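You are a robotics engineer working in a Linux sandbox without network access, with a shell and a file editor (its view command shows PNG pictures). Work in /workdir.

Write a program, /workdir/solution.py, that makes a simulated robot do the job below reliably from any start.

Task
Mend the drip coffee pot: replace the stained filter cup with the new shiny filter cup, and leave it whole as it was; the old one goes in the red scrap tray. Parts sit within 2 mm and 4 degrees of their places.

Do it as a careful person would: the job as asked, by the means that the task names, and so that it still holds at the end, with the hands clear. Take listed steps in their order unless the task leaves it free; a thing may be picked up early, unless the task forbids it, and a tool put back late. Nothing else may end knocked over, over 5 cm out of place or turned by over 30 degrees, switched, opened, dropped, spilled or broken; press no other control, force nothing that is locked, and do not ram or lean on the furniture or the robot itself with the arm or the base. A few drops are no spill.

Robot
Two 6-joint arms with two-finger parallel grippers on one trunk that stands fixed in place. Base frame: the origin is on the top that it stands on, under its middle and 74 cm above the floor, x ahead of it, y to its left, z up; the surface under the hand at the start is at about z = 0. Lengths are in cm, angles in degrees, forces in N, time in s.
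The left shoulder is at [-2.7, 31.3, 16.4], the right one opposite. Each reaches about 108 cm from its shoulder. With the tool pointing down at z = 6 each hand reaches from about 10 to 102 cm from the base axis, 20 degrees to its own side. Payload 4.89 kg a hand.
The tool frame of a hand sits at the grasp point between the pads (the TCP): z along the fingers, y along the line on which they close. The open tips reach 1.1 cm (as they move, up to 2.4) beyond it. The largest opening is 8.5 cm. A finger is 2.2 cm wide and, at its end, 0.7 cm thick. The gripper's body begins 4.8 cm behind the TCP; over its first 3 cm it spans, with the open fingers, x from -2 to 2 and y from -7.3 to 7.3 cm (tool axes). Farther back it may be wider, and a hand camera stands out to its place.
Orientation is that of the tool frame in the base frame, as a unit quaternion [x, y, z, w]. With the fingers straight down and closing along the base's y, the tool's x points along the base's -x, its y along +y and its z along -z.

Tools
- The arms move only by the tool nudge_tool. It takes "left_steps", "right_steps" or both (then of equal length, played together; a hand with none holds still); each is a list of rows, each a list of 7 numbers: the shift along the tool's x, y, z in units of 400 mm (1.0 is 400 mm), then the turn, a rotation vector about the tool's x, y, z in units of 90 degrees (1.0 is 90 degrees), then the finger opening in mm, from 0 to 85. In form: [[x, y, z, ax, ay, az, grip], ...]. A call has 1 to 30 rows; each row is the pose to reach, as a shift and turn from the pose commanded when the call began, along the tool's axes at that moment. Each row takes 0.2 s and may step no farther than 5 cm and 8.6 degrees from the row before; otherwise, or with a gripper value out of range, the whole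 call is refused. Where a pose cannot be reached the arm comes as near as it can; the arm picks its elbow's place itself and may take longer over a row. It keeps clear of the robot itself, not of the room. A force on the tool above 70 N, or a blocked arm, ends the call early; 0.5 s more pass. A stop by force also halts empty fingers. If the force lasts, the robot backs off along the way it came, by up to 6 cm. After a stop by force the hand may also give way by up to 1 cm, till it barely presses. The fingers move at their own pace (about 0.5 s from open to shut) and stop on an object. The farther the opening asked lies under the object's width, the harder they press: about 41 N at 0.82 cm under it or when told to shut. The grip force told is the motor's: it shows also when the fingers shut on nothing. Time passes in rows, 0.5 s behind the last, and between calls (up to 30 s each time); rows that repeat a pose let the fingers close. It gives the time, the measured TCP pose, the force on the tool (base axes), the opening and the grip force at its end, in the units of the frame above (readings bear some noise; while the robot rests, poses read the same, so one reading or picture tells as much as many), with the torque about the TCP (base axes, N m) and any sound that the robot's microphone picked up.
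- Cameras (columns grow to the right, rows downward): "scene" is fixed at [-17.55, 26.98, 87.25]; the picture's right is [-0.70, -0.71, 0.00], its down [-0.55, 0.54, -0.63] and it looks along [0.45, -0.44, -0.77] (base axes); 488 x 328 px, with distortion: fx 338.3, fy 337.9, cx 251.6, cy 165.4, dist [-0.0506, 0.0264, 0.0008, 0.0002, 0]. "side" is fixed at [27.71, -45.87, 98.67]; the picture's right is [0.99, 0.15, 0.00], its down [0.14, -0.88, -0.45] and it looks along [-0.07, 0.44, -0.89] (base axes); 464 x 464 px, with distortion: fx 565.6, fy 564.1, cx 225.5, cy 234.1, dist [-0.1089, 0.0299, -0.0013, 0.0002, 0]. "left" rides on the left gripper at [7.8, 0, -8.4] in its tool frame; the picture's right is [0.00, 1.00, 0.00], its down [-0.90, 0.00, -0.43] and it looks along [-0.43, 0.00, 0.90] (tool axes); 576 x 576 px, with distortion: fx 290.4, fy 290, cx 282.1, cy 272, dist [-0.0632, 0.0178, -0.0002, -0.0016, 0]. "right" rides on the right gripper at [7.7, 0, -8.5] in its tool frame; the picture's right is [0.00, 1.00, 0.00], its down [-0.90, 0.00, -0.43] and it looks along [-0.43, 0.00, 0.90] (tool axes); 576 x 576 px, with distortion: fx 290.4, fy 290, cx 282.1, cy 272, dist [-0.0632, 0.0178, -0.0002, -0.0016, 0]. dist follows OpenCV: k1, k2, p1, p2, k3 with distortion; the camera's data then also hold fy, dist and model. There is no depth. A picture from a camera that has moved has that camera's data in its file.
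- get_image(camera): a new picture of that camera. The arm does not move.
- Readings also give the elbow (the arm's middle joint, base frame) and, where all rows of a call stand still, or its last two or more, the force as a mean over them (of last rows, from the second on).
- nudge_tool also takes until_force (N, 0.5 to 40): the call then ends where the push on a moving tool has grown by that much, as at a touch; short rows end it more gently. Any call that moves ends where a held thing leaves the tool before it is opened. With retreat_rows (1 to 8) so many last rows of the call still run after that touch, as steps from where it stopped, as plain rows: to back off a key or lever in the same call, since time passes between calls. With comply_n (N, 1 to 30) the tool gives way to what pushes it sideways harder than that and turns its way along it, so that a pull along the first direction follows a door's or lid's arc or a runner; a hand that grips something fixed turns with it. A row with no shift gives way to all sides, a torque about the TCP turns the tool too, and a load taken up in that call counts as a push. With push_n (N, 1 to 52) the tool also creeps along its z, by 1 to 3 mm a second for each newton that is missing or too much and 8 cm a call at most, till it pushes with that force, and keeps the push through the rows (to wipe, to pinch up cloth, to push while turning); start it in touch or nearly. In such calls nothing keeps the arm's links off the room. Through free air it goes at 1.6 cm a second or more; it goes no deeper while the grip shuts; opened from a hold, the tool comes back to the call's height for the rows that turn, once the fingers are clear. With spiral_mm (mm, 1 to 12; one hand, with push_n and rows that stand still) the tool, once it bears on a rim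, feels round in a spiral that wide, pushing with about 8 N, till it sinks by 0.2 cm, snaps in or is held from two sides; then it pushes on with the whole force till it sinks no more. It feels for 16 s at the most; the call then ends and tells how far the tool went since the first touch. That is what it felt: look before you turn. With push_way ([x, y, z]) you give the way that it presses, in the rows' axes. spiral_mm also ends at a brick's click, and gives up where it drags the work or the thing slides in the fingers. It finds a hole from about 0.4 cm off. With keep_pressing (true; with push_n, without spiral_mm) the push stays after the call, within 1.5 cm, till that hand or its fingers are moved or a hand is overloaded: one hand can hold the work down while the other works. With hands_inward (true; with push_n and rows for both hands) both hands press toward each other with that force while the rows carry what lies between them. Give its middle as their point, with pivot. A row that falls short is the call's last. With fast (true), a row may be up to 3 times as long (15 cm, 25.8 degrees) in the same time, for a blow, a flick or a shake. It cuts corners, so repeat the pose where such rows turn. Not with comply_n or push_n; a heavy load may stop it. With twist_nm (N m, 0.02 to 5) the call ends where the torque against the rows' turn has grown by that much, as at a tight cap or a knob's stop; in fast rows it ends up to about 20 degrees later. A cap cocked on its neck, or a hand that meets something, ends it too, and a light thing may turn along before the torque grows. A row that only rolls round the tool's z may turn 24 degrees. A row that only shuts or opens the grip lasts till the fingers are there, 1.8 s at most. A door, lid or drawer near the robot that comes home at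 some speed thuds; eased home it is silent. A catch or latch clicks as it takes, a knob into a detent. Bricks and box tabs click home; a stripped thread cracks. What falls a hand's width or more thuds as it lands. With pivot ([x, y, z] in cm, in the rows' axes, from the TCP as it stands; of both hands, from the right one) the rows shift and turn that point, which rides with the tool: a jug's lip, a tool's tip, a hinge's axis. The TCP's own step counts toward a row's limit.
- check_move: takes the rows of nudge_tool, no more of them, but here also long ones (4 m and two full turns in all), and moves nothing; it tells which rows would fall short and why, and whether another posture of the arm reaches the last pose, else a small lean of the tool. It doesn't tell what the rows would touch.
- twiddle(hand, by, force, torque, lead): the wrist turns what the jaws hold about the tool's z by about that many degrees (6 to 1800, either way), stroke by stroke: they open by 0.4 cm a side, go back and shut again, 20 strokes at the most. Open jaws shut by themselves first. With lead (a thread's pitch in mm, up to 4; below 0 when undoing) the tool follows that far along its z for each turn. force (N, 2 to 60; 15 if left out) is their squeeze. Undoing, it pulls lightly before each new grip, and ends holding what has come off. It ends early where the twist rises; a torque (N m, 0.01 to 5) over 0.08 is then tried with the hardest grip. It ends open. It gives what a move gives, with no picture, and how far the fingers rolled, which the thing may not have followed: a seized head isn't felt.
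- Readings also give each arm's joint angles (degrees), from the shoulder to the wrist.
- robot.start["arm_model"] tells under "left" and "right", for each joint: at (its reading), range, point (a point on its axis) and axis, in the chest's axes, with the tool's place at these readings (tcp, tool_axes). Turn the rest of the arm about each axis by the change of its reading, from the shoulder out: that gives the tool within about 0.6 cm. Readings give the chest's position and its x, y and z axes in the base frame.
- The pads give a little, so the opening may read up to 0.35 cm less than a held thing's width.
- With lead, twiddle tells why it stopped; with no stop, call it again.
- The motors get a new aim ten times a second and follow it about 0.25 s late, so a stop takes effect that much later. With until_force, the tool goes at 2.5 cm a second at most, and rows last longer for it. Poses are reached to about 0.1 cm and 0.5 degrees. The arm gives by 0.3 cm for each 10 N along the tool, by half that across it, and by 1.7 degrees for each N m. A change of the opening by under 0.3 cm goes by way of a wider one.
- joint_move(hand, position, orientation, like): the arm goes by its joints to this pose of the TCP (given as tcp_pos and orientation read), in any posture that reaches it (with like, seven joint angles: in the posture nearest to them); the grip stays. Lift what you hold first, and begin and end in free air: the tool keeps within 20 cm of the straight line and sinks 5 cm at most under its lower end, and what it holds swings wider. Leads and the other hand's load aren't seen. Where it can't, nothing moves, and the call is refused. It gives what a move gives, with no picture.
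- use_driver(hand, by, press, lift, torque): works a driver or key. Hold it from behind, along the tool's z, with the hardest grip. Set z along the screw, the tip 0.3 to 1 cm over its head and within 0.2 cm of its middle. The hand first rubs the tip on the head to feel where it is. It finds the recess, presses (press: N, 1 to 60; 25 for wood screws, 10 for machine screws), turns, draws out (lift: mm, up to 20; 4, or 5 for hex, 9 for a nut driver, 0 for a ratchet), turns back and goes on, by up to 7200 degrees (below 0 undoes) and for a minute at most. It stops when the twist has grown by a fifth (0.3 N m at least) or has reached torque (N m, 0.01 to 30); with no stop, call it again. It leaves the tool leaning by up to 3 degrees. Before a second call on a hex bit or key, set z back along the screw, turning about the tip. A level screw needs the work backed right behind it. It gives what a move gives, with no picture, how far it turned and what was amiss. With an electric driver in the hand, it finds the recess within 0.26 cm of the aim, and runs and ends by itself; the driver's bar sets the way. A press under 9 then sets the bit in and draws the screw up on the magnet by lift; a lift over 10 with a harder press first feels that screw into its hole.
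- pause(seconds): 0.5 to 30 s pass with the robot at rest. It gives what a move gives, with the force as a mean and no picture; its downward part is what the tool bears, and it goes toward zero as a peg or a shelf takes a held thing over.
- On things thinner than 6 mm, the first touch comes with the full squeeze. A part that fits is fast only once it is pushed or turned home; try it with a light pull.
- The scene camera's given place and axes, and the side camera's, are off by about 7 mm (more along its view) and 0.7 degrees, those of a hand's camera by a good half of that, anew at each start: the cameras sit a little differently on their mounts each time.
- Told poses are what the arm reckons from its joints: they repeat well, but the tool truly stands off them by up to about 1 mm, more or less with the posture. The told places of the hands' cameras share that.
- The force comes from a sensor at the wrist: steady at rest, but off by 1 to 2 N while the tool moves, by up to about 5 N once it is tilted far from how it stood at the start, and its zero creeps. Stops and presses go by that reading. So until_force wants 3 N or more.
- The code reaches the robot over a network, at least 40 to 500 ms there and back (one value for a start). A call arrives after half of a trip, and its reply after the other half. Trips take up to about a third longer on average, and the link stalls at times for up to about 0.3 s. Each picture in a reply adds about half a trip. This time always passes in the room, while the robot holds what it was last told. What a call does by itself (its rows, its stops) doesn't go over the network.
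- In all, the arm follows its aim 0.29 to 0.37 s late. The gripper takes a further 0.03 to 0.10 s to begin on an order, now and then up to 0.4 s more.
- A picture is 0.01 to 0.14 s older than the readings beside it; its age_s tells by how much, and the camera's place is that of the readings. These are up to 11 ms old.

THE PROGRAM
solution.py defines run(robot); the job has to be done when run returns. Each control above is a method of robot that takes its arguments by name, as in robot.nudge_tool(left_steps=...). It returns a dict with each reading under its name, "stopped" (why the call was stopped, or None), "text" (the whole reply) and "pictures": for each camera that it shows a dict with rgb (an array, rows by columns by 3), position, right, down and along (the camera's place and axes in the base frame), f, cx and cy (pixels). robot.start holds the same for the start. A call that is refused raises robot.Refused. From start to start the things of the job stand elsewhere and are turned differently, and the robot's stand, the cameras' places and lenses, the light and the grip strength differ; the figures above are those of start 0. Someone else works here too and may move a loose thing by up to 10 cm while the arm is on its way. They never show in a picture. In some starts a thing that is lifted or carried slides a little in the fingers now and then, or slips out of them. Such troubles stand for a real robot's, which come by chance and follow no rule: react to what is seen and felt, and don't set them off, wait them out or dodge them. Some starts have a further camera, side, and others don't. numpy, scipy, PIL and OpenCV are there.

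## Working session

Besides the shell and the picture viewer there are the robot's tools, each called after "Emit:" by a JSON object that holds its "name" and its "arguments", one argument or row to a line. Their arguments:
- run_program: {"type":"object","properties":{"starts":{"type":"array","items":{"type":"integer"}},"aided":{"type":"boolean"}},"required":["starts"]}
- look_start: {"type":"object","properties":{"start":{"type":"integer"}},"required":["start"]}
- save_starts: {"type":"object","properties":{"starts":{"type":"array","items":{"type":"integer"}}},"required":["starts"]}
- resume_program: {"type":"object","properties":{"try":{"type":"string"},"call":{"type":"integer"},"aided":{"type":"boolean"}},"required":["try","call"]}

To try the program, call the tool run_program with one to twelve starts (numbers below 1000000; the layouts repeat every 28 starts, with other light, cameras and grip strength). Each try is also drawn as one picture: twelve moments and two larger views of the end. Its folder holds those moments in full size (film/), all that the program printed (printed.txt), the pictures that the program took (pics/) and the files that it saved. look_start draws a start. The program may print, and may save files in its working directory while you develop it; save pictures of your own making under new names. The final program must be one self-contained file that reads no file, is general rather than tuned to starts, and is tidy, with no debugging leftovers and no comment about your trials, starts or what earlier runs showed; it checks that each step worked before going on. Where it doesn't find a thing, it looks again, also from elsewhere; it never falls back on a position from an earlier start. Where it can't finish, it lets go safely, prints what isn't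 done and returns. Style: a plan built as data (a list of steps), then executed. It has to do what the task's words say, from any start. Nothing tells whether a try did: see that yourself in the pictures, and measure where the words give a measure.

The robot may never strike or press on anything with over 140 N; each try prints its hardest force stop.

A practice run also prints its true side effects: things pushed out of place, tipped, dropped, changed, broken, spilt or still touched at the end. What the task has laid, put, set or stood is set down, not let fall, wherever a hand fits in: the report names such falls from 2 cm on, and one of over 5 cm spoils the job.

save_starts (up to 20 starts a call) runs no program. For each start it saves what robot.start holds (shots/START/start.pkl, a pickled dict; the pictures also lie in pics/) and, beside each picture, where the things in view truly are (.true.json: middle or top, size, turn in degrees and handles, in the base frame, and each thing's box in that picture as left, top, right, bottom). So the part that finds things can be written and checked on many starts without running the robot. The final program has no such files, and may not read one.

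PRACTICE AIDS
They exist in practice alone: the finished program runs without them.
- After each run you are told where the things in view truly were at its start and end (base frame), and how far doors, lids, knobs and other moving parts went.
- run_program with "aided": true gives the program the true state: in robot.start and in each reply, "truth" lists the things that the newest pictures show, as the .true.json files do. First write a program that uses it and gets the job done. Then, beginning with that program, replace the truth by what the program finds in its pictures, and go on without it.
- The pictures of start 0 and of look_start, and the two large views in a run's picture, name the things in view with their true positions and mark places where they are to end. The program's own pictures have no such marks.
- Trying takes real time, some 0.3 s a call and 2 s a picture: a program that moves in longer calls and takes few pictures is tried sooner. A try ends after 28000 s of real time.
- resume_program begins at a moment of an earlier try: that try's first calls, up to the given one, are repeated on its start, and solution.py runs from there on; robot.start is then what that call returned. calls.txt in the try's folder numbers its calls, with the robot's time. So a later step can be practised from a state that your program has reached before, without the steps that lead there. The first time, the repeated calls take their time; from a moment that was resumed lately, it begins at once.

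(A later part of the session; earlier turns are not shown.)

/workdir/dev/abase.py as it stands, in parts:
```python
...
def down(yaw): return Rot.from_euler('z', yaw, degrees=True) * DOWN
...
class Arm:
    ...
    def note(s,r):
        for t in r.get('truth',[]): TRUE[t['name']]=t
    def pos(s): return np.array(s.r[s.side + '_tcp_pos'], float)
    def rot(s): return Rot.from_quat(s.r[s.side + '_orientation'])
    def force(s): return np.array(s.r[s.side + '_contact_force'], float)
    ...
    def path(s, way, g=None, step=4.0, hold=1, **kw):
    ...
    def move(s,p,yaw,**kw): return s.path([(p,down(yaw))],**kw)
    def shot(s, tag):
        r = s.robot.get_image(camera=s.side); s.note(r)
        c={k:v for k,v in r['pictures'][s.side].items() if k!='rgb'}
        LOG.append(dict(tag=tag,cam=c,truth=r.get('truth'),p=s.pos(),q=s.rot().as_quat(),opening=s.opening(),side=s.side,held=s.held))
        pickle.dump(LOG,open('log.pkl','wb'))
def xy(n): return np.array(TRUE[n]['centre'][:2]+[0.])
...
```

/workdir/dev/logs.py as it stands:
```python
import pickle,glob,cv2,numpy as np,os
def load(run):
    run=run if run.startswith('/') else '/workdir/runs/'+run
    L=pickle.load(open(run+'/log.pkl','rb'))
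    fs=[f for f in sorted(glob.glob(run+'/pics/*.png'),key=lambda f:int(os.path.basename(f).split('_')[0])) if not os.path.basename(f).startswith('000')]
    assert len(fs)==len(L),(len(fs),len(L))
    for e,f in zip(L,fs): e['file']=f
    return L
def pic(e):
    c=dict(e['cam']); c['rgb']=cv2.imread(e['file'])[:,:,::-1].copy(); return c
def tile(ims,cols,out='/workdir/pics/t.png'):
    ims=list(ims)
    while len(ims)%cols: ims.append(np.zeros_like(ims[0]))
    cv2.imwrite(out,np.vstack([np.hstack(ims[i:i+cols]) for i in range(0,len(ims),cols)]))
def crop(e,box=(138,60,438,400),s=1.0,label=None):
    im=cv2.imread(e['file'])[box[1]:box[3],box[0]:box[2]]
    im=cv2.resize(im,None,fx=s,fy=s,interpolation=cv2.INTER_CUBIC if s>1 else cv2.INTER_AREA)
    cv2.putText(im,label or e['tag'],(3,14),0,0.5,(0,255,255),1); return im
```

```bash
cd /workdir; cat > /tmp/v.py <<'E'
import sys; sys.path.insert(0,'dev')
from logs import *
L=load('008_start17')
print([ (i,e['tag']) for i,e in enumerate(L)])
tile([crop(e,(0,0,576,576),0.66) for e in L[:12]],4)
E
python /tmp/v.py
```

```text
[(0, 'survey'), (1, 'over'), (2, 'cal'), (3, 'cal'), (4, 'cal'), (5, 'nadir_lid'), (6, 'hover_lid'), (7, 'grip_lid'), (8, 'lift_lid'), (9, 'carry_lid'), (10, 'above_lid'), (11, 'down_lid'), (12, 'nadir_dish'), (13, 'hover_dish'), (14, 'grip_dish'), (15, 'lift_dish'), (16, 'carry_dish'), (17, 'above_dish'), (18, 'down_dish'), (19, 'nadir_disc'), (20, 'hover_disc'), (21, 'grip_disc'), (22, 'lift_disc'), (23, 'carry_disc'), (24, 'above_disc'), (25, 'down_disc'), (26, 'nadir_old'), (27, 'hover_old'), (28, 'grip_old'), (29, 'lift_old'), (30, 'carry_old'), (31, 'above_old'), (32, 'down_old'), (33, 'nadir_new'), (34, 'hover_new'), (35, 'grip_new'), (36, 'lift_new'), (37, 'carry_new'), (38, 'above_new'), (39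, 'down_new'), (40, 'nadir_disc'), (41, 'hover_disc'), (42, 'grip_disc'), (43, 'lift_disc'), (44, 'carry_disc'), (45, 'above_disc'), (46, 'down_disc'), (47, 'nadir_dish'), (48, 'hover_dish'), (49, 'grip_dish'), (50, 'lift_dish'), (51, 'carry_dish'), (52, 'above_dish'), (53, 'down_dish'), (54, 'nadir_lid'), (55, 'hover_lid'), (56, 'grip_lid'), (57, 'lift_lid'), (58, 'carry_lid'), (59, 'above_lid'), (60, 'down_lid'), (61, 'end'), (62, 'end')]
```

View /workdir/pics/t.png

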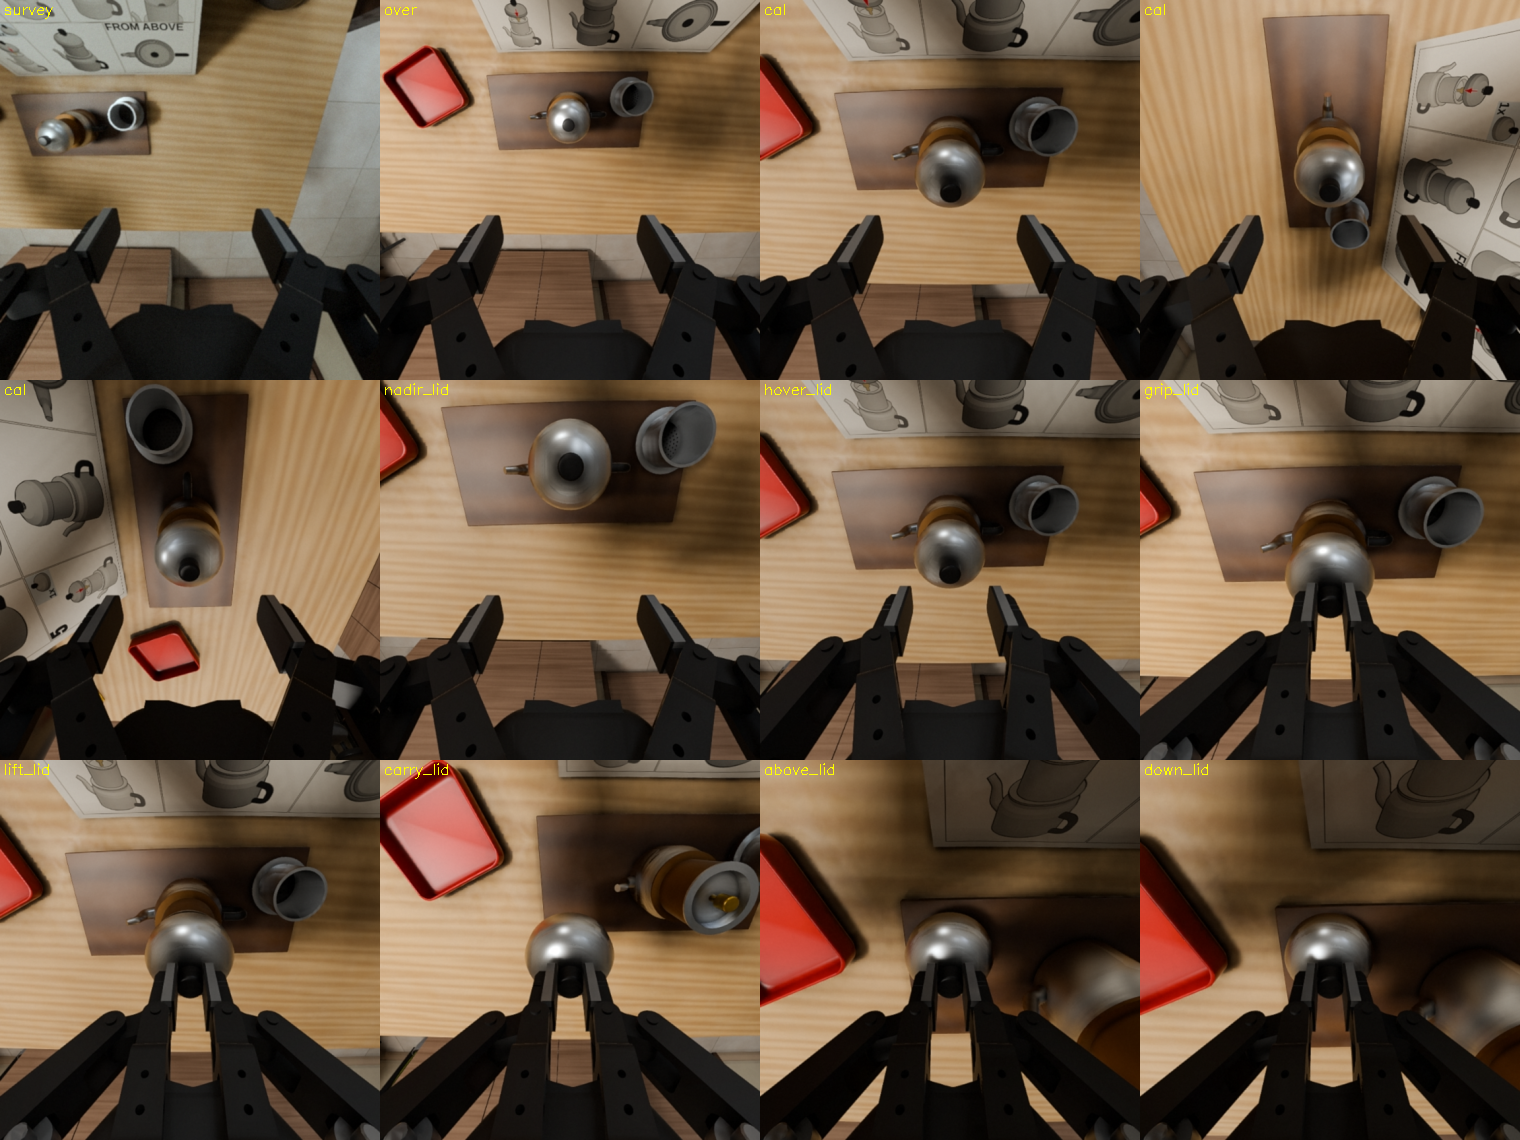

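```bash
cd /workdir; cat > /tmp/v.py <<'E'
import sys; sys.path.insert(0,'dev')
from logs import *
L=load('008_start17')
idx=[12,13,14,15,19,20,21,22,26,27,28,29,33,34,35,37,38,39,40,41,44,45,47,48,51,52,54,55,58,59,61,62]
tile([crop(L[i],(158,20,418,400),0.8) for i in idx],8)
E
python /tmp/v.py
```

```text
(no output)
```

View /workdir/pics/t.png

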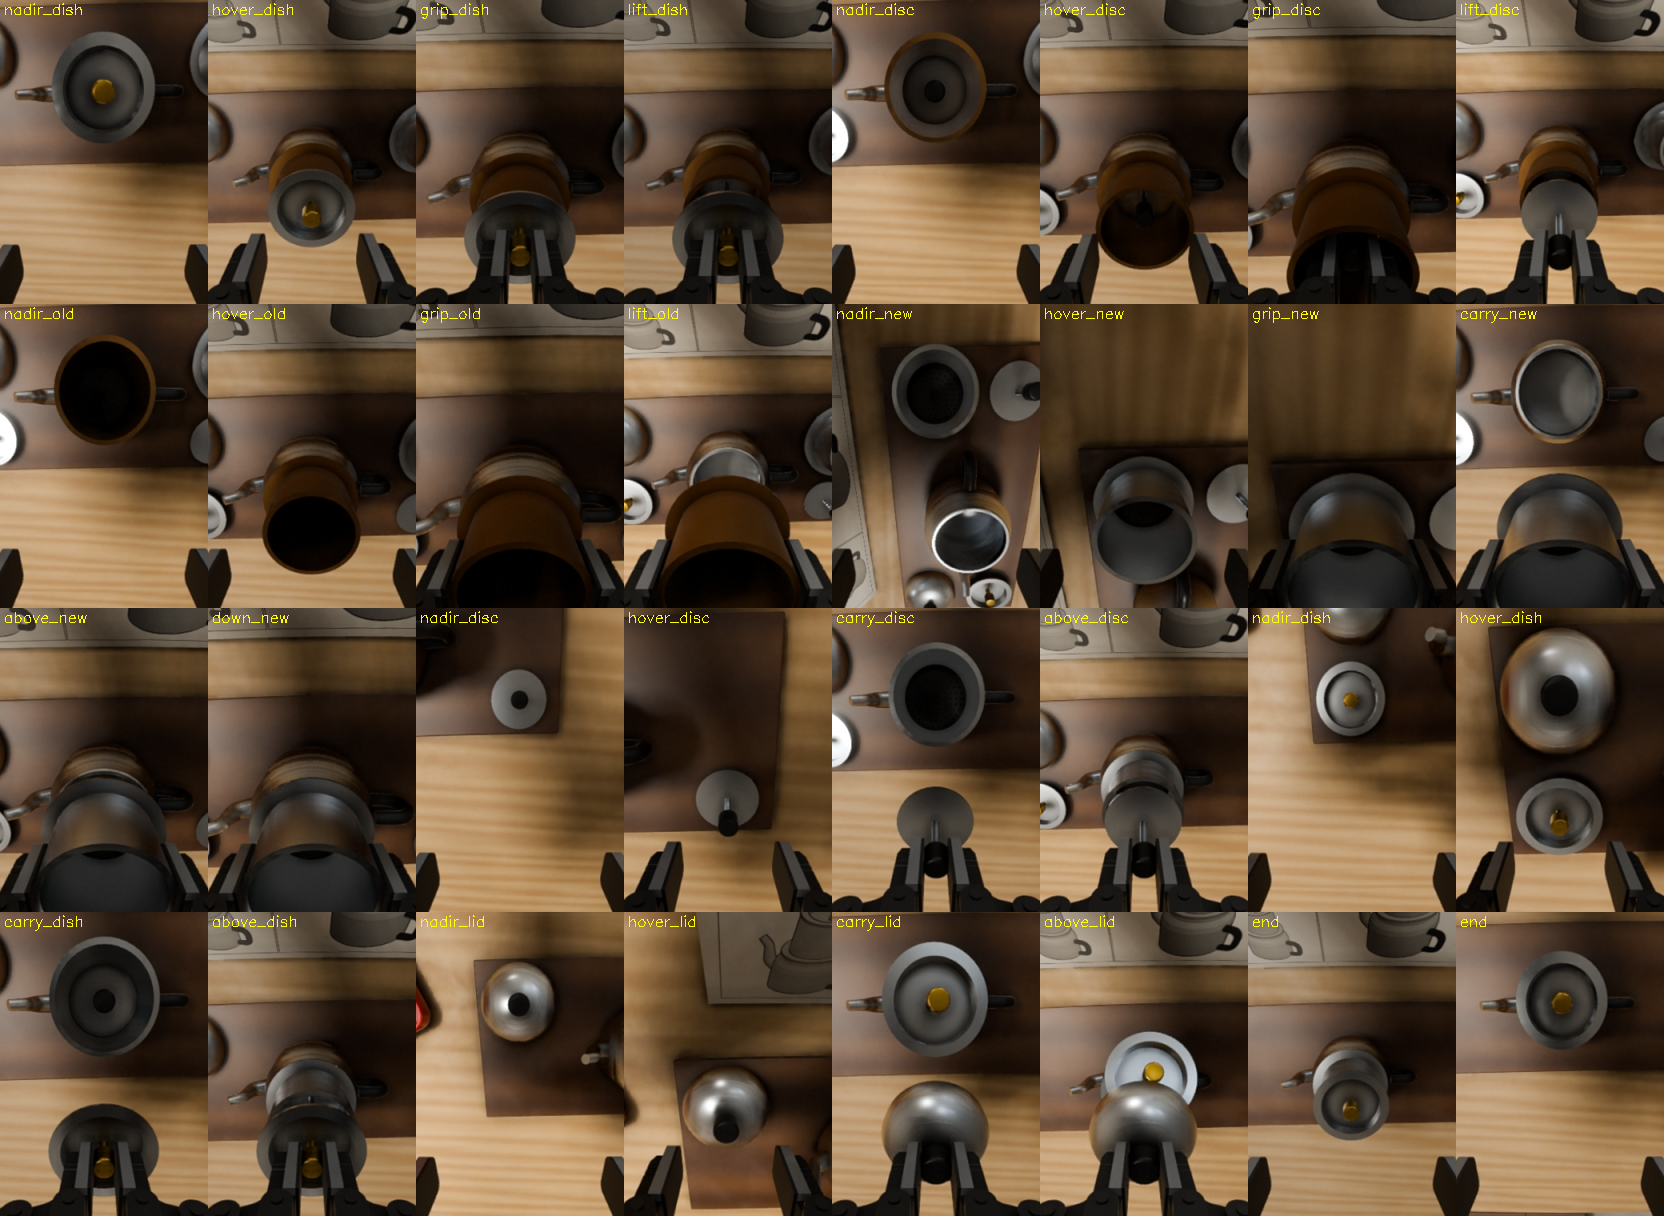

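```bash
cd /workdir; cat runs/009_start5/printed.txt | cut -c1-200
```

```text
move left t=38.5 [ 25.7 -11.5  17.7] err [ 0.02 -0.04  0.05] 0.4 F [ 0.4 -1.   2. ] op 1.79 28.2 j1 56.1  
move left t=40.2 [ 25.7 -11.5  19.7] err [-0.07  0.06 -0.02] 0.3 F [ 0.  -0.8 -0.5] op 1.79 28.7 j1 56.2  
move left t=41.9 [ 25.7 -11.5  23.7] err [-0.02 -0.03 -0.04] 0.3 F [-0.1 -1.1 -0.8] op 1.79 29.2 j1 56.2  
DISH [25.7, -11.5, 12.9]
move left t=43.8 [ 25.7 -11.5  20.2] err [ 0.    0.07 -0.01] 0.3 F [ 0.4 -0.8  0.1] op 1.79 29.1 j1 56.2  
STOPPED stopped in row 13 (left hand): the force on the tool changed by as much as was asked; the commanded pose now lies on the row's line, as far along as t
move left t=47.0 [ 25.7 -11.5  17.3] err [ 0.02 -0.04  0.46] 0.3 F [-0.1 -0.2  0.8] op 1.79 28.7 j1 56.1  
move left t=48.5 [ 25.7 -11.5  17.8] err [-0.01  0.    0.  ] 0.3 F [ 0.2 -0.6  0. ] op 3.04 0.1 j1 56.1  
=== TRIAL 17.9 [0] (0, 0)
move left t=49.9 [ 25.7 -11.5  21. ] err [0.03 0.03 0.03] 0.5 F [-0.2 -0.5 -0.1] op 3.04 0.0 j1 56.2  
move left t=52.0 [ 25.7 -11.5  17.9] err [-0.07 -0.03 -0.02] 0.3 F [-0.2 -0.9  0.5] op 3.04 0.1 j1 56.2  
move left t=53.5 [ 25.7 -11.5  17.9] err [0.04 0.07 0.01] 0.3 F [-0.2 -0.6  0.1] op 1.79 28.9 j1 56.2  
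move left t=55.2 [ 25.7 -11.5  19.9] err [ 0.01 -0.02 -0.04] 0.4 F [ 0.2 -0.7 -0.7] op 1.79 29.1 j1 56.1  
move left t=57.0 [ 25.7 -11.5  23.9] err [-0.02 -0.02  0.02] 0.4 F [ 0.4 -0.7 -1. ] op 1.79 28.3 j1 56.3  
DISH None None [25.7, -11.5, 20.5] [25.8, -11.5, 9.4]
move left t=58.8 [ 25.7 -11.5  20.4] err [ 0.    0.04 -0.02] 0.4 F [ 0.4 -0.6  0. ] op 1.79 28.6 j1 56.1  
STOPPED stopped in row 13 (left hand): the force on the tool changed by as much as was asked; the commanded pose now lies on the row's line, as far along as t
move left t=62.2 [ 25.7 -11.5  17.5] err [ 0.01 -0.02  0.39] 0.3 F [ 0.5 -0.9  1.1] op 1.79 29.1 j1 56.2  
SEAT -0.00999999999999801
move left t=63.7 [ 25.7 -11.5  17.9] err [ 0.    0.   -0.01] 0.3 F [-0.2 -1.   0.8] op 3.04 0.1 j1 56.1  
=== TRIAL 17.9 [21, 16, 0] (0, 0)
move left t=65.0 [ 25.7 -11.5  21. ] err [-0.01 -0.03  0.  ] 0.3 F [ 0.4  0.5 -0.6] op 3.04 0.0 j1 56.3  
move left t=67.1 [ 25.7 -11.5  17.9] err [-0.04 -0.01  0.02] 0.4 F [ 0.8 -0.5  0.3] op 3.04 0.1 j1 56.3  
move left t=68.6 [ 25.7 -11.5  17.9] err [-0.03 -0.02  0.02] 0.4 F [-0.2  0.3  0.3] op 2.17 0.1 j1 56.1  
move left t=70.8 [ 25.7 -11.5  17.9] err [0.08 0.07 0.01] 0.2 F [ 0.1 -0.5  0.4] op 1.79 4.1 j1 56.1  
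move left t=72.4 [ 25.7 -11.5  17.9] err [-0.02  0.02  0.02] 0.3 F [1.1 0.3 3.2] op 1.75 28.5 j1 56.3  
move left t=74.1 [ 25.7 -11.5  19.9] err [-0.03  0.02 -0.08] 0.5 F [ 0.3 -0.6 -0.7] op 1.75 28.8 j1 56.1  
move left t=75.8 [ 25.7 -11.5  23.9] err [ 0.02 -0.04  0.01] 0.3 F [ 0.  -0.6 -0.4] op 1.75 28.6 j1 56.2  
DISH None None [25.8, -11.5, 20.4] [25.7, -11.5, 9.4]
move left t=77.7 [ 25.7 -11.5  20.4] err [ 0.05 -0.06  0.01] 0.5 F [ 0.2 -0.7 -0.7] op 1.75 28.8 j1 56.2  
STOPPED stopped in row 13 (left hand): the force on the tool changed by as much as was asked; the commanded pose now lies on the row's line, as far along as t
move left t=80.9 [ 25.7 -11.5  17.5] err [-0.02  0.03  0.43] 0.3 F [ 0.1 -0.5  0.6] op 1.75 28.8 j1 56.2  
SEAT 0.030000000000001137
move left t=82.4 [ 25.7 -11.5  17.9] err [ 0.    0.   -0.01] 0.3 F [-0.2 -0.8  0.3] op 3.04 0.1 j1 56.2  
=== TRIAL 17.7 [0] (0, 0)
move left t=83.7 [ 25.7 -11.5  21. ] err [-0.02 -0.02  0.  ] 0.4 F [ 0.  -0.8  0.3] op 3.04 0.1 j1 56.2  
move left t=85.8 [ 25.7 -11.5  17.7] err [ 0.   -0.04  0.  ] 0.2 F [ 0.1 -0.3  0.5] op 3.04 0.1 j1 56.2  
move left t=87.3 [ 25.7 -11.5  17.7] err [ 0.03  0.08 -0.01] 0.3 F [-0.5 -0.4  0.6] op 1.79 29.0 j1 56.1  
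move left t=89.3 [ 25.7 -11.5  19.7] err [ 0.   -0.02  0.01] 0.2 F [-0.3 -0.1 -0.2] op 1.79 28.6 j1 56.2  
move left t=90.8 [ 25.7 -11.5  23.7] err [-0.03 -0.02  0.02] 0.2 F [-0.3 -0.5 -0.4] op 1.79 29.1 j1 56.2  
DISH [25.8, -11.5, 12.9] 0 [25.7, -11.5, 20.4] [25.8, -11.4, 9.4]
move left t=92.7 [ 25.7 -11.5  20.2] err [0.02 0.06 0.02] 0.3 F [ 0.1 -0.7 -0.2] op 1.79 28.7 j1 56.1  
STOPPED stopped in row 13 (left hand): the force on the tool changed by as much as was asked; the commanded pose now lies on the row's line, as far along as t
move left t=95.9 [ 25.7 -11.5  17.3] err [ 0.02 -0.01  0.4 ] 0.2 F [-0.2 -0.3  0.5] op 1.79 28.3 j1 56.2  
SEAT 0.0
move left t=97.4 [ 25.7 -11.5  17.7] err [-0.01 -0.01  0.  ] 0.2 F [-0.4 -0.2  0.8] op 3.04 0.1 j1 56.2  
=== TRIAL 17.5 [0] (0, 0)
move left t=98.7 [ 25.7 -11.5  21. ] err [-0.01 -0.01  0.  ] 0.4 F [ 0.  -0.4  0.3] op 3.04 0.0 j1 56.2  
move left t=101.0 [ 25.7 -11.5  17.5] err [-0.02  0.    0.03] 0.2 F [ 0.2 -0.5  0.3] op 3.04 0.1 j1 56.2  
move left t=102.6 [ 25.7 -11.5  17.5] err [-0.01  0.01  0.03] 0.2 F [ 0.9 -0.3  2.9] op 1.79 28.9 j1 56.2  
move left t=104.3 [ 25.7 -11.5  19.5] err [ 0.07 -0.01 -0.03] 0.3 F [ 0.4 -0.3 -0.7] op 1.79 28.7 j1 56.1  
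move left t=106.0 [ 25.7 -11.5  23.5] err [-0.01  0.02 -0.03] 0.3 F [ 0.2 -0.7 -0.9] op 1.79 29.0 j1 56.2  
DISH [25.8, -11.5, 12.9] 0 [25.8, -11.5, 20.4] [25.7, -11.4, 9.4]
move left t=107.9 [ 25.7 -11.5  20. ] err [ 0.01 -0.02  0.01] 0.3 F [-0.2 -0.2  0.2] op 1.79 28.6 j1 56.2  
STOPPED stopped in row 12 (left hand): the force on the tool changed by as much as was asked; the commanded pose now lies on the row's line, as far along as t
move left t=111.1 [ 25.7 -11.5  17.1] err [ 0.01 -0.02  0.45] 0.2 F [-0.2 -0.2  0.5] op 1.79 29.4 j1 56.2  
SEAT 0.05000000000000071
move left t=112.7 [ 25.7 -11.5  17.6] err [ 0.    0.   -0.01] 0.2 F [-0.1 -0.4  0.1] op 3.0 0.1 j1 56.2  
=== TRIAL 17.9 [0] (0, 0.12)
move left t=114.0 [ 25.7 -11.4  21. ] err [-0.01  0.06  0.02] 0.4 F [ 0.4  0.1 -0.2] op 3.0 0.1 j1 56.1  
move left t=116.1 [ 25.7 -11.4  17.9] err [-0.03 -0.02 -0.05] 0.3 F [ 0.1 -0.4  0.1] op 3.0 0.0 j1 56.2  
move left t=117.6 [ 25.7 -11.4  17.9] err [-0.04 -0.02  0.05] 0.4 F [ 0.4 -0.7  0.5] op 1.79 28.7 j1 56.2  
move left t=119.3 [ 25.7 -11.4  19.9] err [ 0.05  0.04 -0.01] 0.2 F [ 0.2 -0.1 -0.3] op 1.79 29.4 j1 56.1  
move left t=121.0 [ 25.7 -11.4  23.9] err [0.01 0.01 0.02] 0.2 F [ 0.4  0.  -0.2] op 1.79 29.3 j1 56.1  
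DISH [25.8, -11.4, 12.9] 0 [25.8, -11.4, 20.5] [25.7, -11.4, 9.4]
move left t=122.9 [ 25.7 -11.4  20.4] err [ 0.02 -0.03  0.  ] 0.3 F [ 0.2 -0.9  0.1] op 1.79 28.8 j1 56.1  
STOPPED stopped in row 13 (left hand): the force on the tool changed by as much as was asked; the commanded pose now lies on the row's line, as far along as t
move left t=126.2 [ 25.7 -11.4  17.5] err [-0.03 -0.02  0.37] 0.4 F [ 0.5 -0.2  0.8] op 1.79 29.2 j1 56.1  
SEAT -0.029999999999997584
move left t=127.7 [ 25.7 -11.4  17.9] err [-0.02  0.   -0.02] 0.3 F [-0.3  0.   0. ] op 3.04 0.1 j1 56.2  
=== TRIAL 17.9 [0] (0, 0)
move left t=129.1 [ 25.7 -11.5  21. ] err [-0.06 -0.05  0.01] 0.2 F [-0.3 -0.5  0. ] op 3.04 0.0 j1 56.3  
move left t=131.2 [ 25.7 -11.5  17.9] err [ 0.06  0.   -0.02] 0.3 F [-0.1 -0.3 -0.1] op 3.04 0.1 j1 56.2  
move left t=132.8 [ 25.7 -11.5  17.9] err [ 0.06  0.01 -0.01] 0.5 F [-0.1 -0.4  0.4] op 1.79 28.9 j1 56.0  
move left t=134.7 [ 25.7 -11.5  19.9] err [-0.03  0.04  0.04] 0.2 F [ 0.   0.1 -0.3] op 1.79 28.9 j1 56.3  
move left t=136.2 [ 25.7 -11.5  23.9] err [-0.04 -0.03 -0.02] 0.2 F [ 0.1 -0.6 -0.2] op 1.79 28.7 j1 56.3  
DISH [25.7, -11.4, 12.9] 0 [25.7, -11.5, 20.4] [25.7, -11.4, 9.4]
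move left t=138.1 [ 25.7 -11.5  20.4] err [-0.01 -0.01  0.  ] 0.3 F [ 0.  -0.3  0.2] op 1.79 28.7 j1 56.1  
STOPPED stopped in row 9 (left hand): the force on the tool changed by as much as was asked; the commanded pose now lies on the row's line, as far along as th
move left t=140.7 [ 25.7 -11.5  17.5] err [ 0.   -0.02  1.15] 0.0 F [ 0.  -0.1  0.3] op 1.79 28.7 j1 56.2  
SEAT 0.75
move left t=142.4 [ 25.7 -11.5  18.6] err [-0.01  0.   -0.01] 0.1 F [ 0.5 -1.1  0.1] op 3.04 0.2 j1 56.2  
```

```bash
cd /workdir; cat runs/008_start5/printed.txt | cut -c1-220 | head -40; echo; cat runs/008_start8/printed.txt | cut -c1-220 | head -40; python - <<'E'
import sys; sys.path.insert(0,'dev')
from logs import *
for r in ('008_start5','008_start8'):
    L=load(r)
    for e in L:
        print(r,e['tag'],e['p'],[(t['name'][:5],t['centre'],t['tilt']) for t in e['truth'] if t['name'] in('water spreader dish','drip pot lid')])
E
```

```text
move left t=2.8 [32  0 42] err [-0.03  0.01 -0.01] 0.1 F [ 0.9 -0.3 -0.3] op 8.51 0.1 j1 42.5  
leaflet {'name': 'drip coffee pot leaflet', 'centre': [49.6, -10.2, 13.3], 'size': [42.0, 19.3, 26.5], 'yaw': -90.0, 'tilt': 0, 'foot_top_z': [0.0, 26.5]}
move right t=11.8 [-18.  -83.6  42. ] err [ 0.05  0.04 -0.03] 0.1 F [ 0.9 -0.1  0.1] op 8.51 0.0 j1 -136.3  
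move left t=13.7 [ 28.7 -11.5  36. ] err [ 0.   -0.03 -0.01] 0.0 F [ 0.2 -0.5 -0.4] op 8.51 0.1 j1 53.7  
move left t=15.9 [ 25.7 -11.5  22. ] err [-0.04  0.06  0.  ] 0.0 F [ 0.4 -0.5  0.3] op 8.51 0.1 j1 56.2  
move left t=19.8 [ 25.7 -11.5  22. ] err [ 0.03 -0.01 -0.02] 0.2 F [ 0.1 -0.5  0.5] op 8.51 0.1 j1 56.1  
move left t=26.1 [ 25.7 -11.5  22. ] err [-0.01 -0.01  0.03] 0.1 F [-0.3 -0.4  0.3] op 8.51 0.2 j1 56.2  
move left t=30.4 [ 33.5 -11.5  22.2] err [ 0.   -0.06  0.06] 0.4 F [-0.3  0.2  0. ] op 8.51 0.1 j1 50.0  
move left t=32.5 [ 25.7 -11.5  21.7] err [ 0.02 -0.01 -0.04] 0.3 F [ 0.2 -0.4  0.3] op 5.05 0.1 j1 56.2  
move left t=34.1 [ 25.7 -11.5  21.7] err [ 0.03 -0.01 -0.05] 0.3 F [ 0.1 -0.5  0.1] op 4.03 0.1 j1 56.2  
move left t=37.0 [ 25.7 -11.5  17.7] err [ 0.02 -0.01  0.04] 0.4 F [ 0.3 -0.7 -0.3] op 4.03 0.0 j1 56.2  
move left t=38.5 [ 25.7 -11.5  17.7] err [-0.07 -0.01  0.05] 0.4 F [ 1.3 -0.8  2.1] op 1.79 29.0 j1 56.2  
move left t=40.6 [ 25.7 -11.5  19.7] err [-0.02  0.02 -0.05] 0.4 F [-0.1 -0.9 -0.7] op 1.79 29.5 j1 56.3 HELD drip pot lid [ 0.02 -0.02 -3.35] tilt 0 yaw -90.0 
move left t=41.9 [ 25.7 -11.5  20. ] err [ 0.03 -0.02 -0.01] 0.4 F [-0.2 -1.  -0.5] op 1.79 28.8 j1 56.1 HELD drip pot lid [-0.03  0.02 -3.29] tilt 0 yaw -89.0 
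move left t=44.5 [37.5  1.  20. ] err [0.   0.02 0.01] 0.2 F [-0.4 -0.6 -0.5] op 1.79 29.4 j1 37.5 HELD drip pot lid [ 0.   -0.02 -3.3 ] tilt 0 yaw -90.0 
move left t=47.9 [29.7  1.   7.8] err [-0.02 -0.01  0.05] 0.5 F [-0.1 -0.6 -0.6] op 1.79 29.0 j1 43.5 HELD drip pot lid [ 0.02  0.09 -3.35] tilt 1 yaw -90.0 
move left t=49.4 [29.7  0.9  7.8] err [ 0.07 -0.    0.02] 0.4 F [ 0.1 -0.2 -0.4] op 1.79 29.1 j1 43.7 HELD drip pot lid [ 0.05 -0.01 -3.32] tilt 1 yaw -90.0 
STOPPED stopped in row 6 (left hand): the force on the tool changed by as much as was asked; the commanded pose now lies on the row's line, as far along as th
move left t=51.4 [29.7  0.9  5.7] err [0.02 0.01 1.25] 0.5 F [ 0.1 -0.3  0.4] op 1.79 28.9 j1 43.5 HELD drip pot lid [ 0.   -0.02 -3.35] tilt 0 yaw -90.0 
SEAT lid 0.65
move left t=53.3 [29.7  0.9  7. ] err [ 0.   -0.01  0.  ] 0.5 F [-0.1 -0.5  0. ] op 4.03 0.1 j1 43.6 HELD drip pot lid [ 0.   -0.01 -3.25] tilt 0 yaw -90.0 
move left t=55.0 [29.7  0.9 11.3] err [-0.02  0.01 -0.01] 0.2 F [-0.1 -0.8 -0.2] op 4.03 0.0 j1 43.6  
move left t=57.7 [ 33.5 -11.6  19.9] err [-0.05  0.03  0.1 ] 0.1 F [ 0.  -0.7  0.4] op 8.51 0.1 j1 50.0  
Traceback (most recent call last):
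  File "solution.py", line 107, in run
    if not(pick(k,PARTS[k][3]) and put(k,spots[k],0.8,1.5)): return fail()
           ~~~~^^^^^^^^^^^^^^^
  File "solution.py", line 75, in pick
    p=xy(n); h=max(z+4,16.5 if foot>2 else 0)
  File "solution.py", line 46, in xy
    def xy(n): return np.array(TRUE[n]['centre'][:2]+[0.])
                               ~~~~^^^
KeyError: 'water spreader dish'

STOPPED stopped in row 6 (left hand): the arm was blocked (upper arm on something outside); the commanded pose is now the measured one
move left t=2.3 [32  0 42] err [2.242e+01 1.638e+01 1.000e-02] 0.3 F [-0.3 -0.4 -0.3] op 8.5 0.1 j1 13.8  
leaflet {'name': 'drip coffee pot leaflet', 'centre': [17.4, -3.8, 13.3], 'size': [42.0, 19.3, 26.5], 'yaw': 85.0, 'tilt': 0, 'foot_top_z': [0.0, 26.5]}
move left t=4.7 [66 22 45] err [ 0.   -0.01 -0.02] 0.3 F [ 0.  -0.5 -0.3] op 8.5 0.1 j1 6.3  
move right t=6.2 [ 38.4 -27.9  38. ] err [-0.01 -0.03  0.03] 0.1 F [-0.6  0.5 -0.4] op 8.5 0.1 j1 1.1  
move right t=8.8 [42.3 -3.5 36. ] err [-0.02  0.02 -0.05] 0.3 F [-0.9  0.5  0.2] op 8.5 0.1 j1 32.0  
move right t=11.2 [39.3 -3.5 22. ] err [0.08 0.01 0.05] 0.1 F [0.1 0.  0.2] op 8.5 0.1 j1 33.8  
move right t=15.2 [39.3 -3.5 22. ] err [-0.05  0.01  0.01] 0.1 F [-0.6  0.5  0.6] op 8.5 0.2 j1 33.9  
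move right t=21.5 [39.3 -3.5 22. ] err [-0.03  0.02 -0.01] 0.1 F [-0.6 -0.4  0.7] op 8.5 0.0 j1 33.9  
move right t=25.9 [47.1 -3.5 22.2] err [ 0.05 -0.02 -0.04] 0.3 F [-0.6 -0.1  1.2] op 8.5 0.1 j1 29.3  
move right t=28.1 [39.3 -3.5 21.7] err [-0.03  0.   -0.02] 0.4 F [-0.4  0.2  0.4] op 5.0 0.0 j1 33.9  
move right t=29.8 [39.3 -3.5 21.7] err [-0.02  0.   -0.02] 0.3 F [ 0.1 -0.1  0.8] op 3.99 0.1 j1 33.9  
move right t=32.6 [39.3 -3.5 17.7] err [ 0.03 -0.1   0.04] 0.3 F [-0.1 -0.7  0.6] op 3.99 0.0 j1 33.8  
move right t=34.1 [39.3 -3.5 17.7] err [-0.04  0.01 -0.05] 0.2 F [-0.9 -0.2 -0.1] op 1.78 26.8 j1 33.9  
move right t=36.5 [39.3 -3.5 19.7] err [0.   0.02 0.06] 0.2 F [0.  1.  0.3] op 1.78 26.8 j1 33.9 HELD drip pot lid [ 0.   -0.02 -3.16] tilt 0 yaw 90.0 
move right t=37.8 [39.3 -3.5 20. ] err [ 0.01 -0.01 -0.06] 0.3 F [ 0.2  0.1 -0.1] op 1.78 27.0 j1 33.9 HELD drip pot lid [-0.01  0.01 -3.24] tilt 0 yaw 90.0 
move right t=40.4 [ 43.1 -16.   19.9] err [-0.03  0.02  0.1 ] 0.5 F [-1.3 -0.4 -0.3] op 1.78 26.8 j1 18.0 HELD drip pot lid [ 0.03 -0.02 -3.24] tilt 1 yaw 90.0 ['heard: thud']
move right t=43.7 [ 35.3 -16.    7.8] err [ 0.05  0.   -0.06] 0.3 F [0.1 0.4 0.3] op 1.78 27.4 j1 21.5 HELD drip pot lid [-0.02 -0.02 -3.24] tilt 0 yaw 90.0 
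move right t=45.4 [ 35.3 -16.    7.8] err [0.   0.01 0.05] 0.5 F [-0.2 -0.3 -0.4] op 1.78 26.4 j1 21.8 HELD drip pot lid [-0.02 -0.03 -3.15] tilt 0 yaw 90.0 
STOPPED stopped in row 9 (right hand): the force on the tool changed by as much as was asked; the commanded pose now lies on the row's line, as far along as t
move right t=48.0 [ 35.3 -16.    5.7] err [-0.02  0.01  0.5 ] 0.4 F [-0.4 -0.6 -0.1] op 1.78 26.6 j1 21.5 HELD drip pot lid [ 0.    0.07 -3.1 ] tilt 0 yaw 90.0 
SEAT lid -0.1
move right t=50.0 [ 35.3 -16.    6.2] err [0. 0. 0.] 0.3 F [ 0.   0.  -0.1] op 4.03 0.2 j1 21.5 HELD drip pot lid [ 0.    0.07 -3.1 ] tilt 0 yaw 90.0 
move right t=51.9 [ 35.3 -16.   11.3] err [-0.01  0.01  0.05] 0.5 F [-0.4  0.  -0.3] op 4.03 0.1 j1 21.7  
move right t=55.9 [ 71.4 -16.6  19.9] err [ 0.03  0.08 -0.05] 0.2 F [-0.9  0.4 -0.3] op 8.5 0.1 j1 10.3  
move right t=58.0 [ 63.6 -16.6  19.4] err [-0.03  0.    0.04] 0.2 F [-0.1  0.4  0.6] op 5.04 0.0 j1 11.5  
move right t=59.8 [ 63.6 -16.6  19.4] err [-0.02  0.    0.03] 0.2 F [-0.4  0.4  0.6] op 2.62 0.0 j1 11.5  
move right t=62.8 [ 63.6 -16.6  15.4] err [ 0.06 -0.02 -0.02] 0.2 F [-0.2  0.5  1.4] op 2.62 0.1 j1 11.5  
move right t=64.3 [ 63.6 -16.6  15.4] err [-0.01  0.06 -0.06] 0.7 F [-0.3  0.2  0.9] op 0.0 19.5 j1 11.7  
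move right t=66.7 [ 63.6 -16.6  17.4] err [ 0.   -0.05  0.05] 0.4 F [-0.2  0.2 -0.2] op 0.0 19.9 j1 11.5 HELD water spreader dish [  0.     0.05 -16.15] tilt 0 yaw 101.0 
move right t=68.0 [ 63.6 -16.6  18.3] err [ 0.01 -0.01 -0.02] 0.2 F [-1.2  0.2  0.4] op 0.0 20.6 j1 11.4 HELD water spreader dish [-1.000e-02  1.000e-02 -1.698e+01] tilt 0 yaw 101.0 
LOST
move right t=70.0 [ 63.6 -16.6  24. ] err [-0.05 -0.02  0.01] 0.2 F [-1.   0.5 -0.4] op 8.5 0.1 j1 11.4  
move right t=73.0 [42.3 -3.5 30. ] err [0.05 0.04 0.04] 0.2 F [-0.3 -0.4 -0.3] op 8.5 0.0 j1 32.0  
move right t=77.0 [42.3 -3.5 30. ] err [ 0.04 -0.01  0.  ] 0.2 F [-0.7  0.8 -0.1] op 8.5 0.1 j1 32.0  
drip pot [39.3, -3.4, 4.2] 0
shiny filter cup [36.3, 8.9, 4.2] 0
drip pot lid [35.3, -15.9, 3.1] 0
stained filter cup [39.3, -3.5, 9.4] 0
red scrap tray [38.9, -34.6, 1.4] 0
008_start5 survey [3.197e+01 1.000e-02 4.199e+01] [('drip ', [25.7, -11.5, 14.5], 0)]
008_start5 over [ 28.7  -11.53  35.99] [('drip ', [25.7, -11.5, 14.5], 0)]
008_start5 cal [ 25.66 -11.44  22.  ] [('drip ', [25.7, -11.5, 14.5], 0)]
008_start5 cal [ 25.73 -11.51  21.98] [('drip ', [25.7, -11.5, 14.5], 0)]
008_start5 cal [ 25.69 -11.51  22.03] [('drip ', [25.7, -11.5, 14.5], 0)]
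008_start5 nadir_lid [ 33.5  -11.56  22.26] [('drip ', [25.7, -11.5, 14.5], 0)]
008_start5 hover_lid [ 25.72 -11.51  21.66] [('drip ', [25.7, -11.5, 14.5], 0)]
008_start5 grip_lid [ 25.63 -11.51  17.75] [('drip ', [25.6, -11.5, 14.4], 0)]
008_start5 lift_lid [ 25.73 -11.52  19.99] [('drip ', [25.7, -11.5, 16.7], 0)]
008_start5 carry_lid [37.5   1.02 20.  ] [('drip ', [37.5, 1.0, 16.7], 0)]
008_start5 above_lid [29.68  1.01  7.85] [('drip ', [29.7, 1.1, 4.6], 1)]
008_start5 down_lid [29.7   0.92  6.95] [('drip ', [29.7, 0.9, 3.6], 0)]
008_start5 nadir_dish [ 33.45 -11.57  20.  ] [('drip ', [29.7, 0.9, 3.7], 0)]
008_start8 survey [54.42 16.38 42.01] [('drip ', [39.3, -3.5, 14.5], 0)]
008_start8 over [42.28 -3.48 35.95] [('drip ', [39.3, -3.5, 14.5], 0)]
008_start8 cal [39.38 -3.49 22.05] [('drip ', [39.3, -3.5, 14.5], 0)]
008_start8 cal [39.25 -3.49 22.01] [('drip ', [39.3, -3.5, 14.5], 0)]
008_start8 cal [39.27 -3.48 21.99] [('drip ', [39.3, -3.5, 14.5], 0)]
008_start8 nadir_lid [47.15 -3.52 22.16] [('drip ', [39.3, -3.5, 14.5], 0)]
008_start8 hover_lid [39.27 -3.5  21.68] [('drip ', [39.3, -3.5, 14.5], 0)]
008_start8 grip_lid [39.26 -3.49 17.65] [('drip ', [39.3, -3.5, 14.4], 0)]
008_start8 lift_lid [39.31 -3.51 19.94] [('drip ', [39.3, -3.5, 16.7], 0)]
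008_start8 carry_lid [ 43.07 -15.98  20.04] [('water', [63.6, -16.6, 1.3], 0), ('drip ', [43.1, -16.0, 16.8], 1)]
008_start8 above_lid [ 35.32 -15.98   7.74] [('drip ', [35.3, -16.0, 4.5], 0)]
008_start8 down_lid [ 35.3  -15.97   6.2 ] [('drip ', [35.3, -15.9, 3.1], 0)]
008_start8 nadir_dish [ 71.43 -16.52  19.85] [('water', [63.6, -16.6, 1.3], 0), ('drip ', [35.3, -15.9, 3.1], 0)]
008_start8 hover_dish [ 63.57 -16.6   19.44] [('water', [63.6, -16.6, 1.3], 0), ('drip ', [35.3, -15.9, 3.1], 0)]
008_start8 grip_dish [ 63.59 -16.54  15.34] [('water', [63.6, -16.6, 1.3], 0), ('drip ', [35.3, -15.9, 3.1], 0)]
008_start8 lift_dish [ 63.61 -16.61  18.28] [('water', [63.6, -16.6, 1.3], 0), ('drip ', [35.3, -15.9, 3.1], 0)]
008_start8 lost [ 63.56 -16.63  24.01] [('water', [63.6, -16.6, 1.3], 0), ('drip ', [35.3, -15.9, 3.1], 0)]
008_start8 lost [42.35 -3.46 30.04] [('water', [63.6, -16.6, 1.3], 0), ('drip ', [35.3, -15.9, 3.1], 0)]
008_start8 lost [42.34 -3.51 30.  ] [('water', [63.6, -16.6, 1.3], 0), ('drip ', [35.3, -15.9, 3.1], 0)]
```

```bash
cd /workdir; cat > dev/e6.py <<'E'
def run(robot):
    A=Arm(robot,'left'); p=np.array([25.7,-11.5,0]); A.grip=40
    import io,contextlib
    def quiet(f,*a,**k):
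        with contextlib.redirect_stdout(io.StringIO()): return f(*a,**k)
    def rows(ps,gs,**kw):
        p0,R0=A.pos(),A.rot()
        r=[[*map(float,R0.inv().apply(q-p0)/40),*map(float,(R0.inv()*down(0)).as_rotvec(degrees=True)/90),float(g)] for q,g in zip(ps,gs)]
        A.r=robot.nudge_tool(left_steps=r,**kw); A.note(A.r)
    D='water spreader dish'; Ld='drip pot lid'
    A.move(p+17.7*Z,0,g=0,hold=2); A.move(p+19.7*Z,0,step=0.5,hold=0); A.move(p+23.7*Z,0,step=2); A.shot('lift')
    print(TRUE.get(D))
    r=robot.pause(seconds=2); print('W',r['left_contact_force'],r['left_torque'])
    off_=TRUE[Ld]['centre'][2]-A.pos()[2]
    for i,(push,grip) in enumerate([(0,'rise')]*8+[(0,'still')]*8+[(3,'rise')]*8+[(8,'rise')]*6):
        q=xy(D); seat=14.45-(TRUE[Ld]['centre'][2]-A.pos()[2])
        quiet(A.move,q+(seat+1.3)*Z,0,step=2,g=0)
        if push: quiet(A.move,q+(seat-0.6)*Z,0,step=0.25,until_force=push)
        else: quiet(A.move,q+(seat+0.2)*Z,0,step=0.25,until_force=3)
        s=A.pos()[2]-seat
        quiet(A.move,A.pos(),0,g=24,hold=2)
        l0=TRUE[Ld]['centre'],TRUE[Ld]['yaw'],TRUE[D]['yaw']
        q=xy(Ld)
        quiet(A.move,q+17.5*Z,0,g=24,hold=2)
        if grip=='rise': rows([q+(17.5+0.1*k)*Z for k in range(1,11)],[0]*10)
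        else: quiet(A.move,q+17.7*Z,0,g=0,hold=2)
        A.grip=0; f=A.force()
        quiet(A.move,q+19.7*Z,0,step=0.5)
        r=robot.pause(seconds=2)
        print(i,push,grip,'seat %.2f'%s,l0,'F',f,'lid',np.round(TRUE[Ld]['centre']-A.pos(),2),'dish',TRUE[D]['centre'],TRUE[D]['tilt'],'STUCK' if TRUE[D]['centre'][2]>13.3 else '',r['left_contact_force'])
E
cat dev/abase.py dev/e6.py > solution.py; grep -n "" runs/008_start5/calls.txt | sed -n 1,30p | cut -c1-150
```

```text
1:1 2.8 s nudge_tool
2:2 3.0 s get_image
3:3 10.1 s nudge_tool
4:4 11.8 s nudge_tool
5:5 13.7 s nudge_tool
6:6 13.9 s get_image
7:7 15.9 s nudge_tool
8:8 16.2 s get_image
9:9 19.8 s nudge_tool
10:10 20.1 s get_image
11:11 26.1 s nudge_tool
12:12 26.3 s get_image
13:13 30.4 s nudge_tool
14:14 30.6 s get_image
15:15 32.5 s nudge_tool
16:16 32.7 s get_image
17:17 34.1 s nudge_tool
18:18 37.0 s nudge_tool
19:19 38.5 s nudge_tool
20:20 38.7 s get_image
21:21 40.6 s nudge_tool
22:22 41.9 s nudge_tool
23:23 42.1 s get_image
24:24 44.5 s nudge_tool
25:25 44.8 s get_image
26:26 47.9 s nudge_tool
27:27 48.2 s get_image
28:28 49.4 s nudge_tool
29:29 51.4 s nudge_tool
30:30 51.6 s get_image
```

Emit:
{"name": "resume_program", "arguments": {
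  "try": "008_start5",
  "call": 18,
  "aided": true
}}

```text
start 5: the program ran to its end; ended at 457 s after 215 calls; force stops 0; side effects: wj pot lid is still touched; picture: runs/010_start5/film.png
truly, at the start (base frame, cm): drip pot middle [25.7, -11.6, 4.2], turned -90.0 degrees; shiny filter cup middle [28.7, -23.9, 4.2], turned -180.0 degrees; drip pot lid middle [25.7, -11.5, 14.5], turned -90.0 degrees; stained filter cup middle [25.7, -11.5, 9.4], turned -90.0 degrees; scrap top [29.4, 15.3, 0.4], turned -74.0 degrees; drip coffee pot leaflet middle [49.6, -10.2, 13.3], turned -90.0 degrees; dial middle [80.0, -14.0, 20.8], turned to 0.0 degrees (shut 0.0, open 355.0); kitchen timer middle [80.0, -14.0, 17.7], turned 0.0 degrees; kitchen scale middle [83.0, -40.0, 16.9], turned 0.0 degrees
truly, at the end (base frame, cm): drip pot middle [25.7, -11.6, 4.2], turned -90.0 degrees; shiny filter cup middle [28.7, -23.9, 4.2], turned -180.0 degrees; water spreader dish middle [25.9, -11.4, 12.9], turned -89.0 degrees; drip pot lid middle [25.9, -11.4, 16.6], turned -88.0 degrees; stained filter cup middle [25.8, -11.4, 9.4], turned -90.0 degrees; scrap top [29.4, 15.3, 0.4], turned -74.0 degrees; coffee board middle [25.7, -11.5, 0.4], turned -90.0 degrees; drip coffee pot leaflet middle [49.6, -10.2, 13.3], turned -90.0 degrees; red scrap tray middle [29.4, 15.3, 1.4], turned -74.0 degrees
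truly, parts that move: dial turns from 0 (shut) to 355 (open) degrees: 0 at the start, 0 to 0 on the way, 0 at the end
12.9] 0  [0.0, -0.9, -0.2]
13 0 still seat 0.24 ([25.6, -11.4, 14.5], -89.0, -89.0) F [ 0.4 -0.1  1.1] lid [ 0.01  0.07 -2.99] dish [25.6, -11.5, 12.9] 0  [0.2, -0.5, -0.1]
14 0 still seat 0.14 ([25.6, -11.5, 14.5], -89.0, -89.0) F [-0.2 -0.3  0.7] lid [ 0.    0.02 -3.13] dish [25.6, -11.5, 12.9] 0  [-0.5, -0.5, -0.1]
15 0 still seat 0.15 ([25.6, -11.5, 14.5], -89.0, -89.0) F [ 0.6 -0.6  0.9] lid [ 0.08  0.05 -3.06] dish [25.7, -11.4, 12.9] 0  [-0.1, -0.4, -0.1]
16 3 rise seat 0.04 ([25.7, -11.4, 14.5], -89.0, -89.0) F [ 0.1 -0.2  0. ] lid [ 0.01  0.05 -3.15] dish [25.7, -11.4, 12.9] 0  [-0.1, 0.0, -0.6]
17 3 rise seat -0.05 ([25.7, -11.4, 14.5], -89.0, -89.0) F [ 0.1 -0.4  0.2] lid [ 0.01  0.01 -3.08] dish [25.7, -11.4, 12.9] 0  [0.2, -0.8, -0.3]
18 3 rise seat 0.01 ([25.7, -11.4, 14.5], -89.0, -89.0) F [-0.1 -0.2 -0.1] lid [ 0.04  0.01 -3.07] dish [25.7, -11.4, 12.9] 0  [-0.1, -0.5, -0.4]
19 3 rise seat 0.01 ([25.8, -11.4, 14.5], -89.0, -88.0) F [ 0.1  0.  -0.5] lid [ 0.06 -0.04 -3.11] dish [25.8, -11.4, 12.9] 0  [-0.1, -0.3, -0.2]
20 3 rise seat -0.05 ([25.9, -11.4, 14.5], -89.0, -89.0) F [0.5 0.  0.1] lid [-0.01  0.03 -3.1 ] dish [25.9, -11.4, 12.9] 0  [0.1, -0.4, 0.2]
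21 3 rise seat -0.07 ([25.9, -11.4, 14.5], -89.0, -89.0) F [ 0.4 -0.2  0.1] lid [ 0.14 -0.01 -3.  ] dish [25.9, -11.4, 12.9] 0  [0.2, 0.1, 0.0]
22 3 rise seat -0.01 ([26.0, -11.4, 14.5], -89.0, -88.0) F [ 0.1 -0.5 -0.4] lid [ 0.06  0.01 -3.14] dish [25.9, -11.4, 12.9] 0  [0.2, -0.5, -0.6]
23 3 rise seat -0.02 ([26.0, -11.4, 14.5], -89.0, -89.0) F [ 0.  -0.5 -0.1] lid [ 0.08  0.05 -2.99] dish [25.9, -11.4, 12.9] 0  [-0.1, -0.7, -0.9]
24 8 rise seat 0.01 ([25.9, -11.4, 14.5], -89.0, -88.0) F [-0.6 -0.5 -0.8] lid [-0.01  0.02 -3.03] dish [25.9, -11.4, 12.9] 0  [-0.5, 0.0, 0.0]
25 8 rise seat -0.04 ([25.9, -11.4, 14.5], -89.0, -89.0) F [-0.3 -0.3 -0.3] lid [ 0.03  0.03 -3.03] dish [25.9, -11.4, 12.9] 0  [0.0, -0.2, -0.1]
26 8 rise seat -0.03 ([25.9, -11.4, 14.5], -88.0, -89.0) F [ 0.3 -0.5 -0.3] lid [ 0.05  0.04 -2.98] dish [25.9, -11.4, 12.9] 0  [0.1, -0.5, 0.0]
27 8 rise seat 0.00 ([26.0, -11.4, 14.5], -88.0, -89.0) F [ 0.3 -0.4  0.1] lid [-0.06  0.02 -3.06] dish [25.9, -11.4, 12.9] 0  [0.1, -0.5, -0.3]
28 8 rise seat 0.01 ([25.9, -11.4, 14.5], -88.0, -89.0) F [ 0.4 -0.7 -0.8] lid [ 0.08  0.03 -3.1 ] dish [25.9, -11.4, 12.9] 0  [0.6, -0.3, 0.0]
29 8 rise seat -0.06 ([26.0, -11.4, 14.5], -88.0, -89.0) F [-0.3 -0.2  0.1] lid [-0.04  0.   -3.06] dish [25.9, -11.4, 12.9] 0  [-0.1, -0.4, -0.3]
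```

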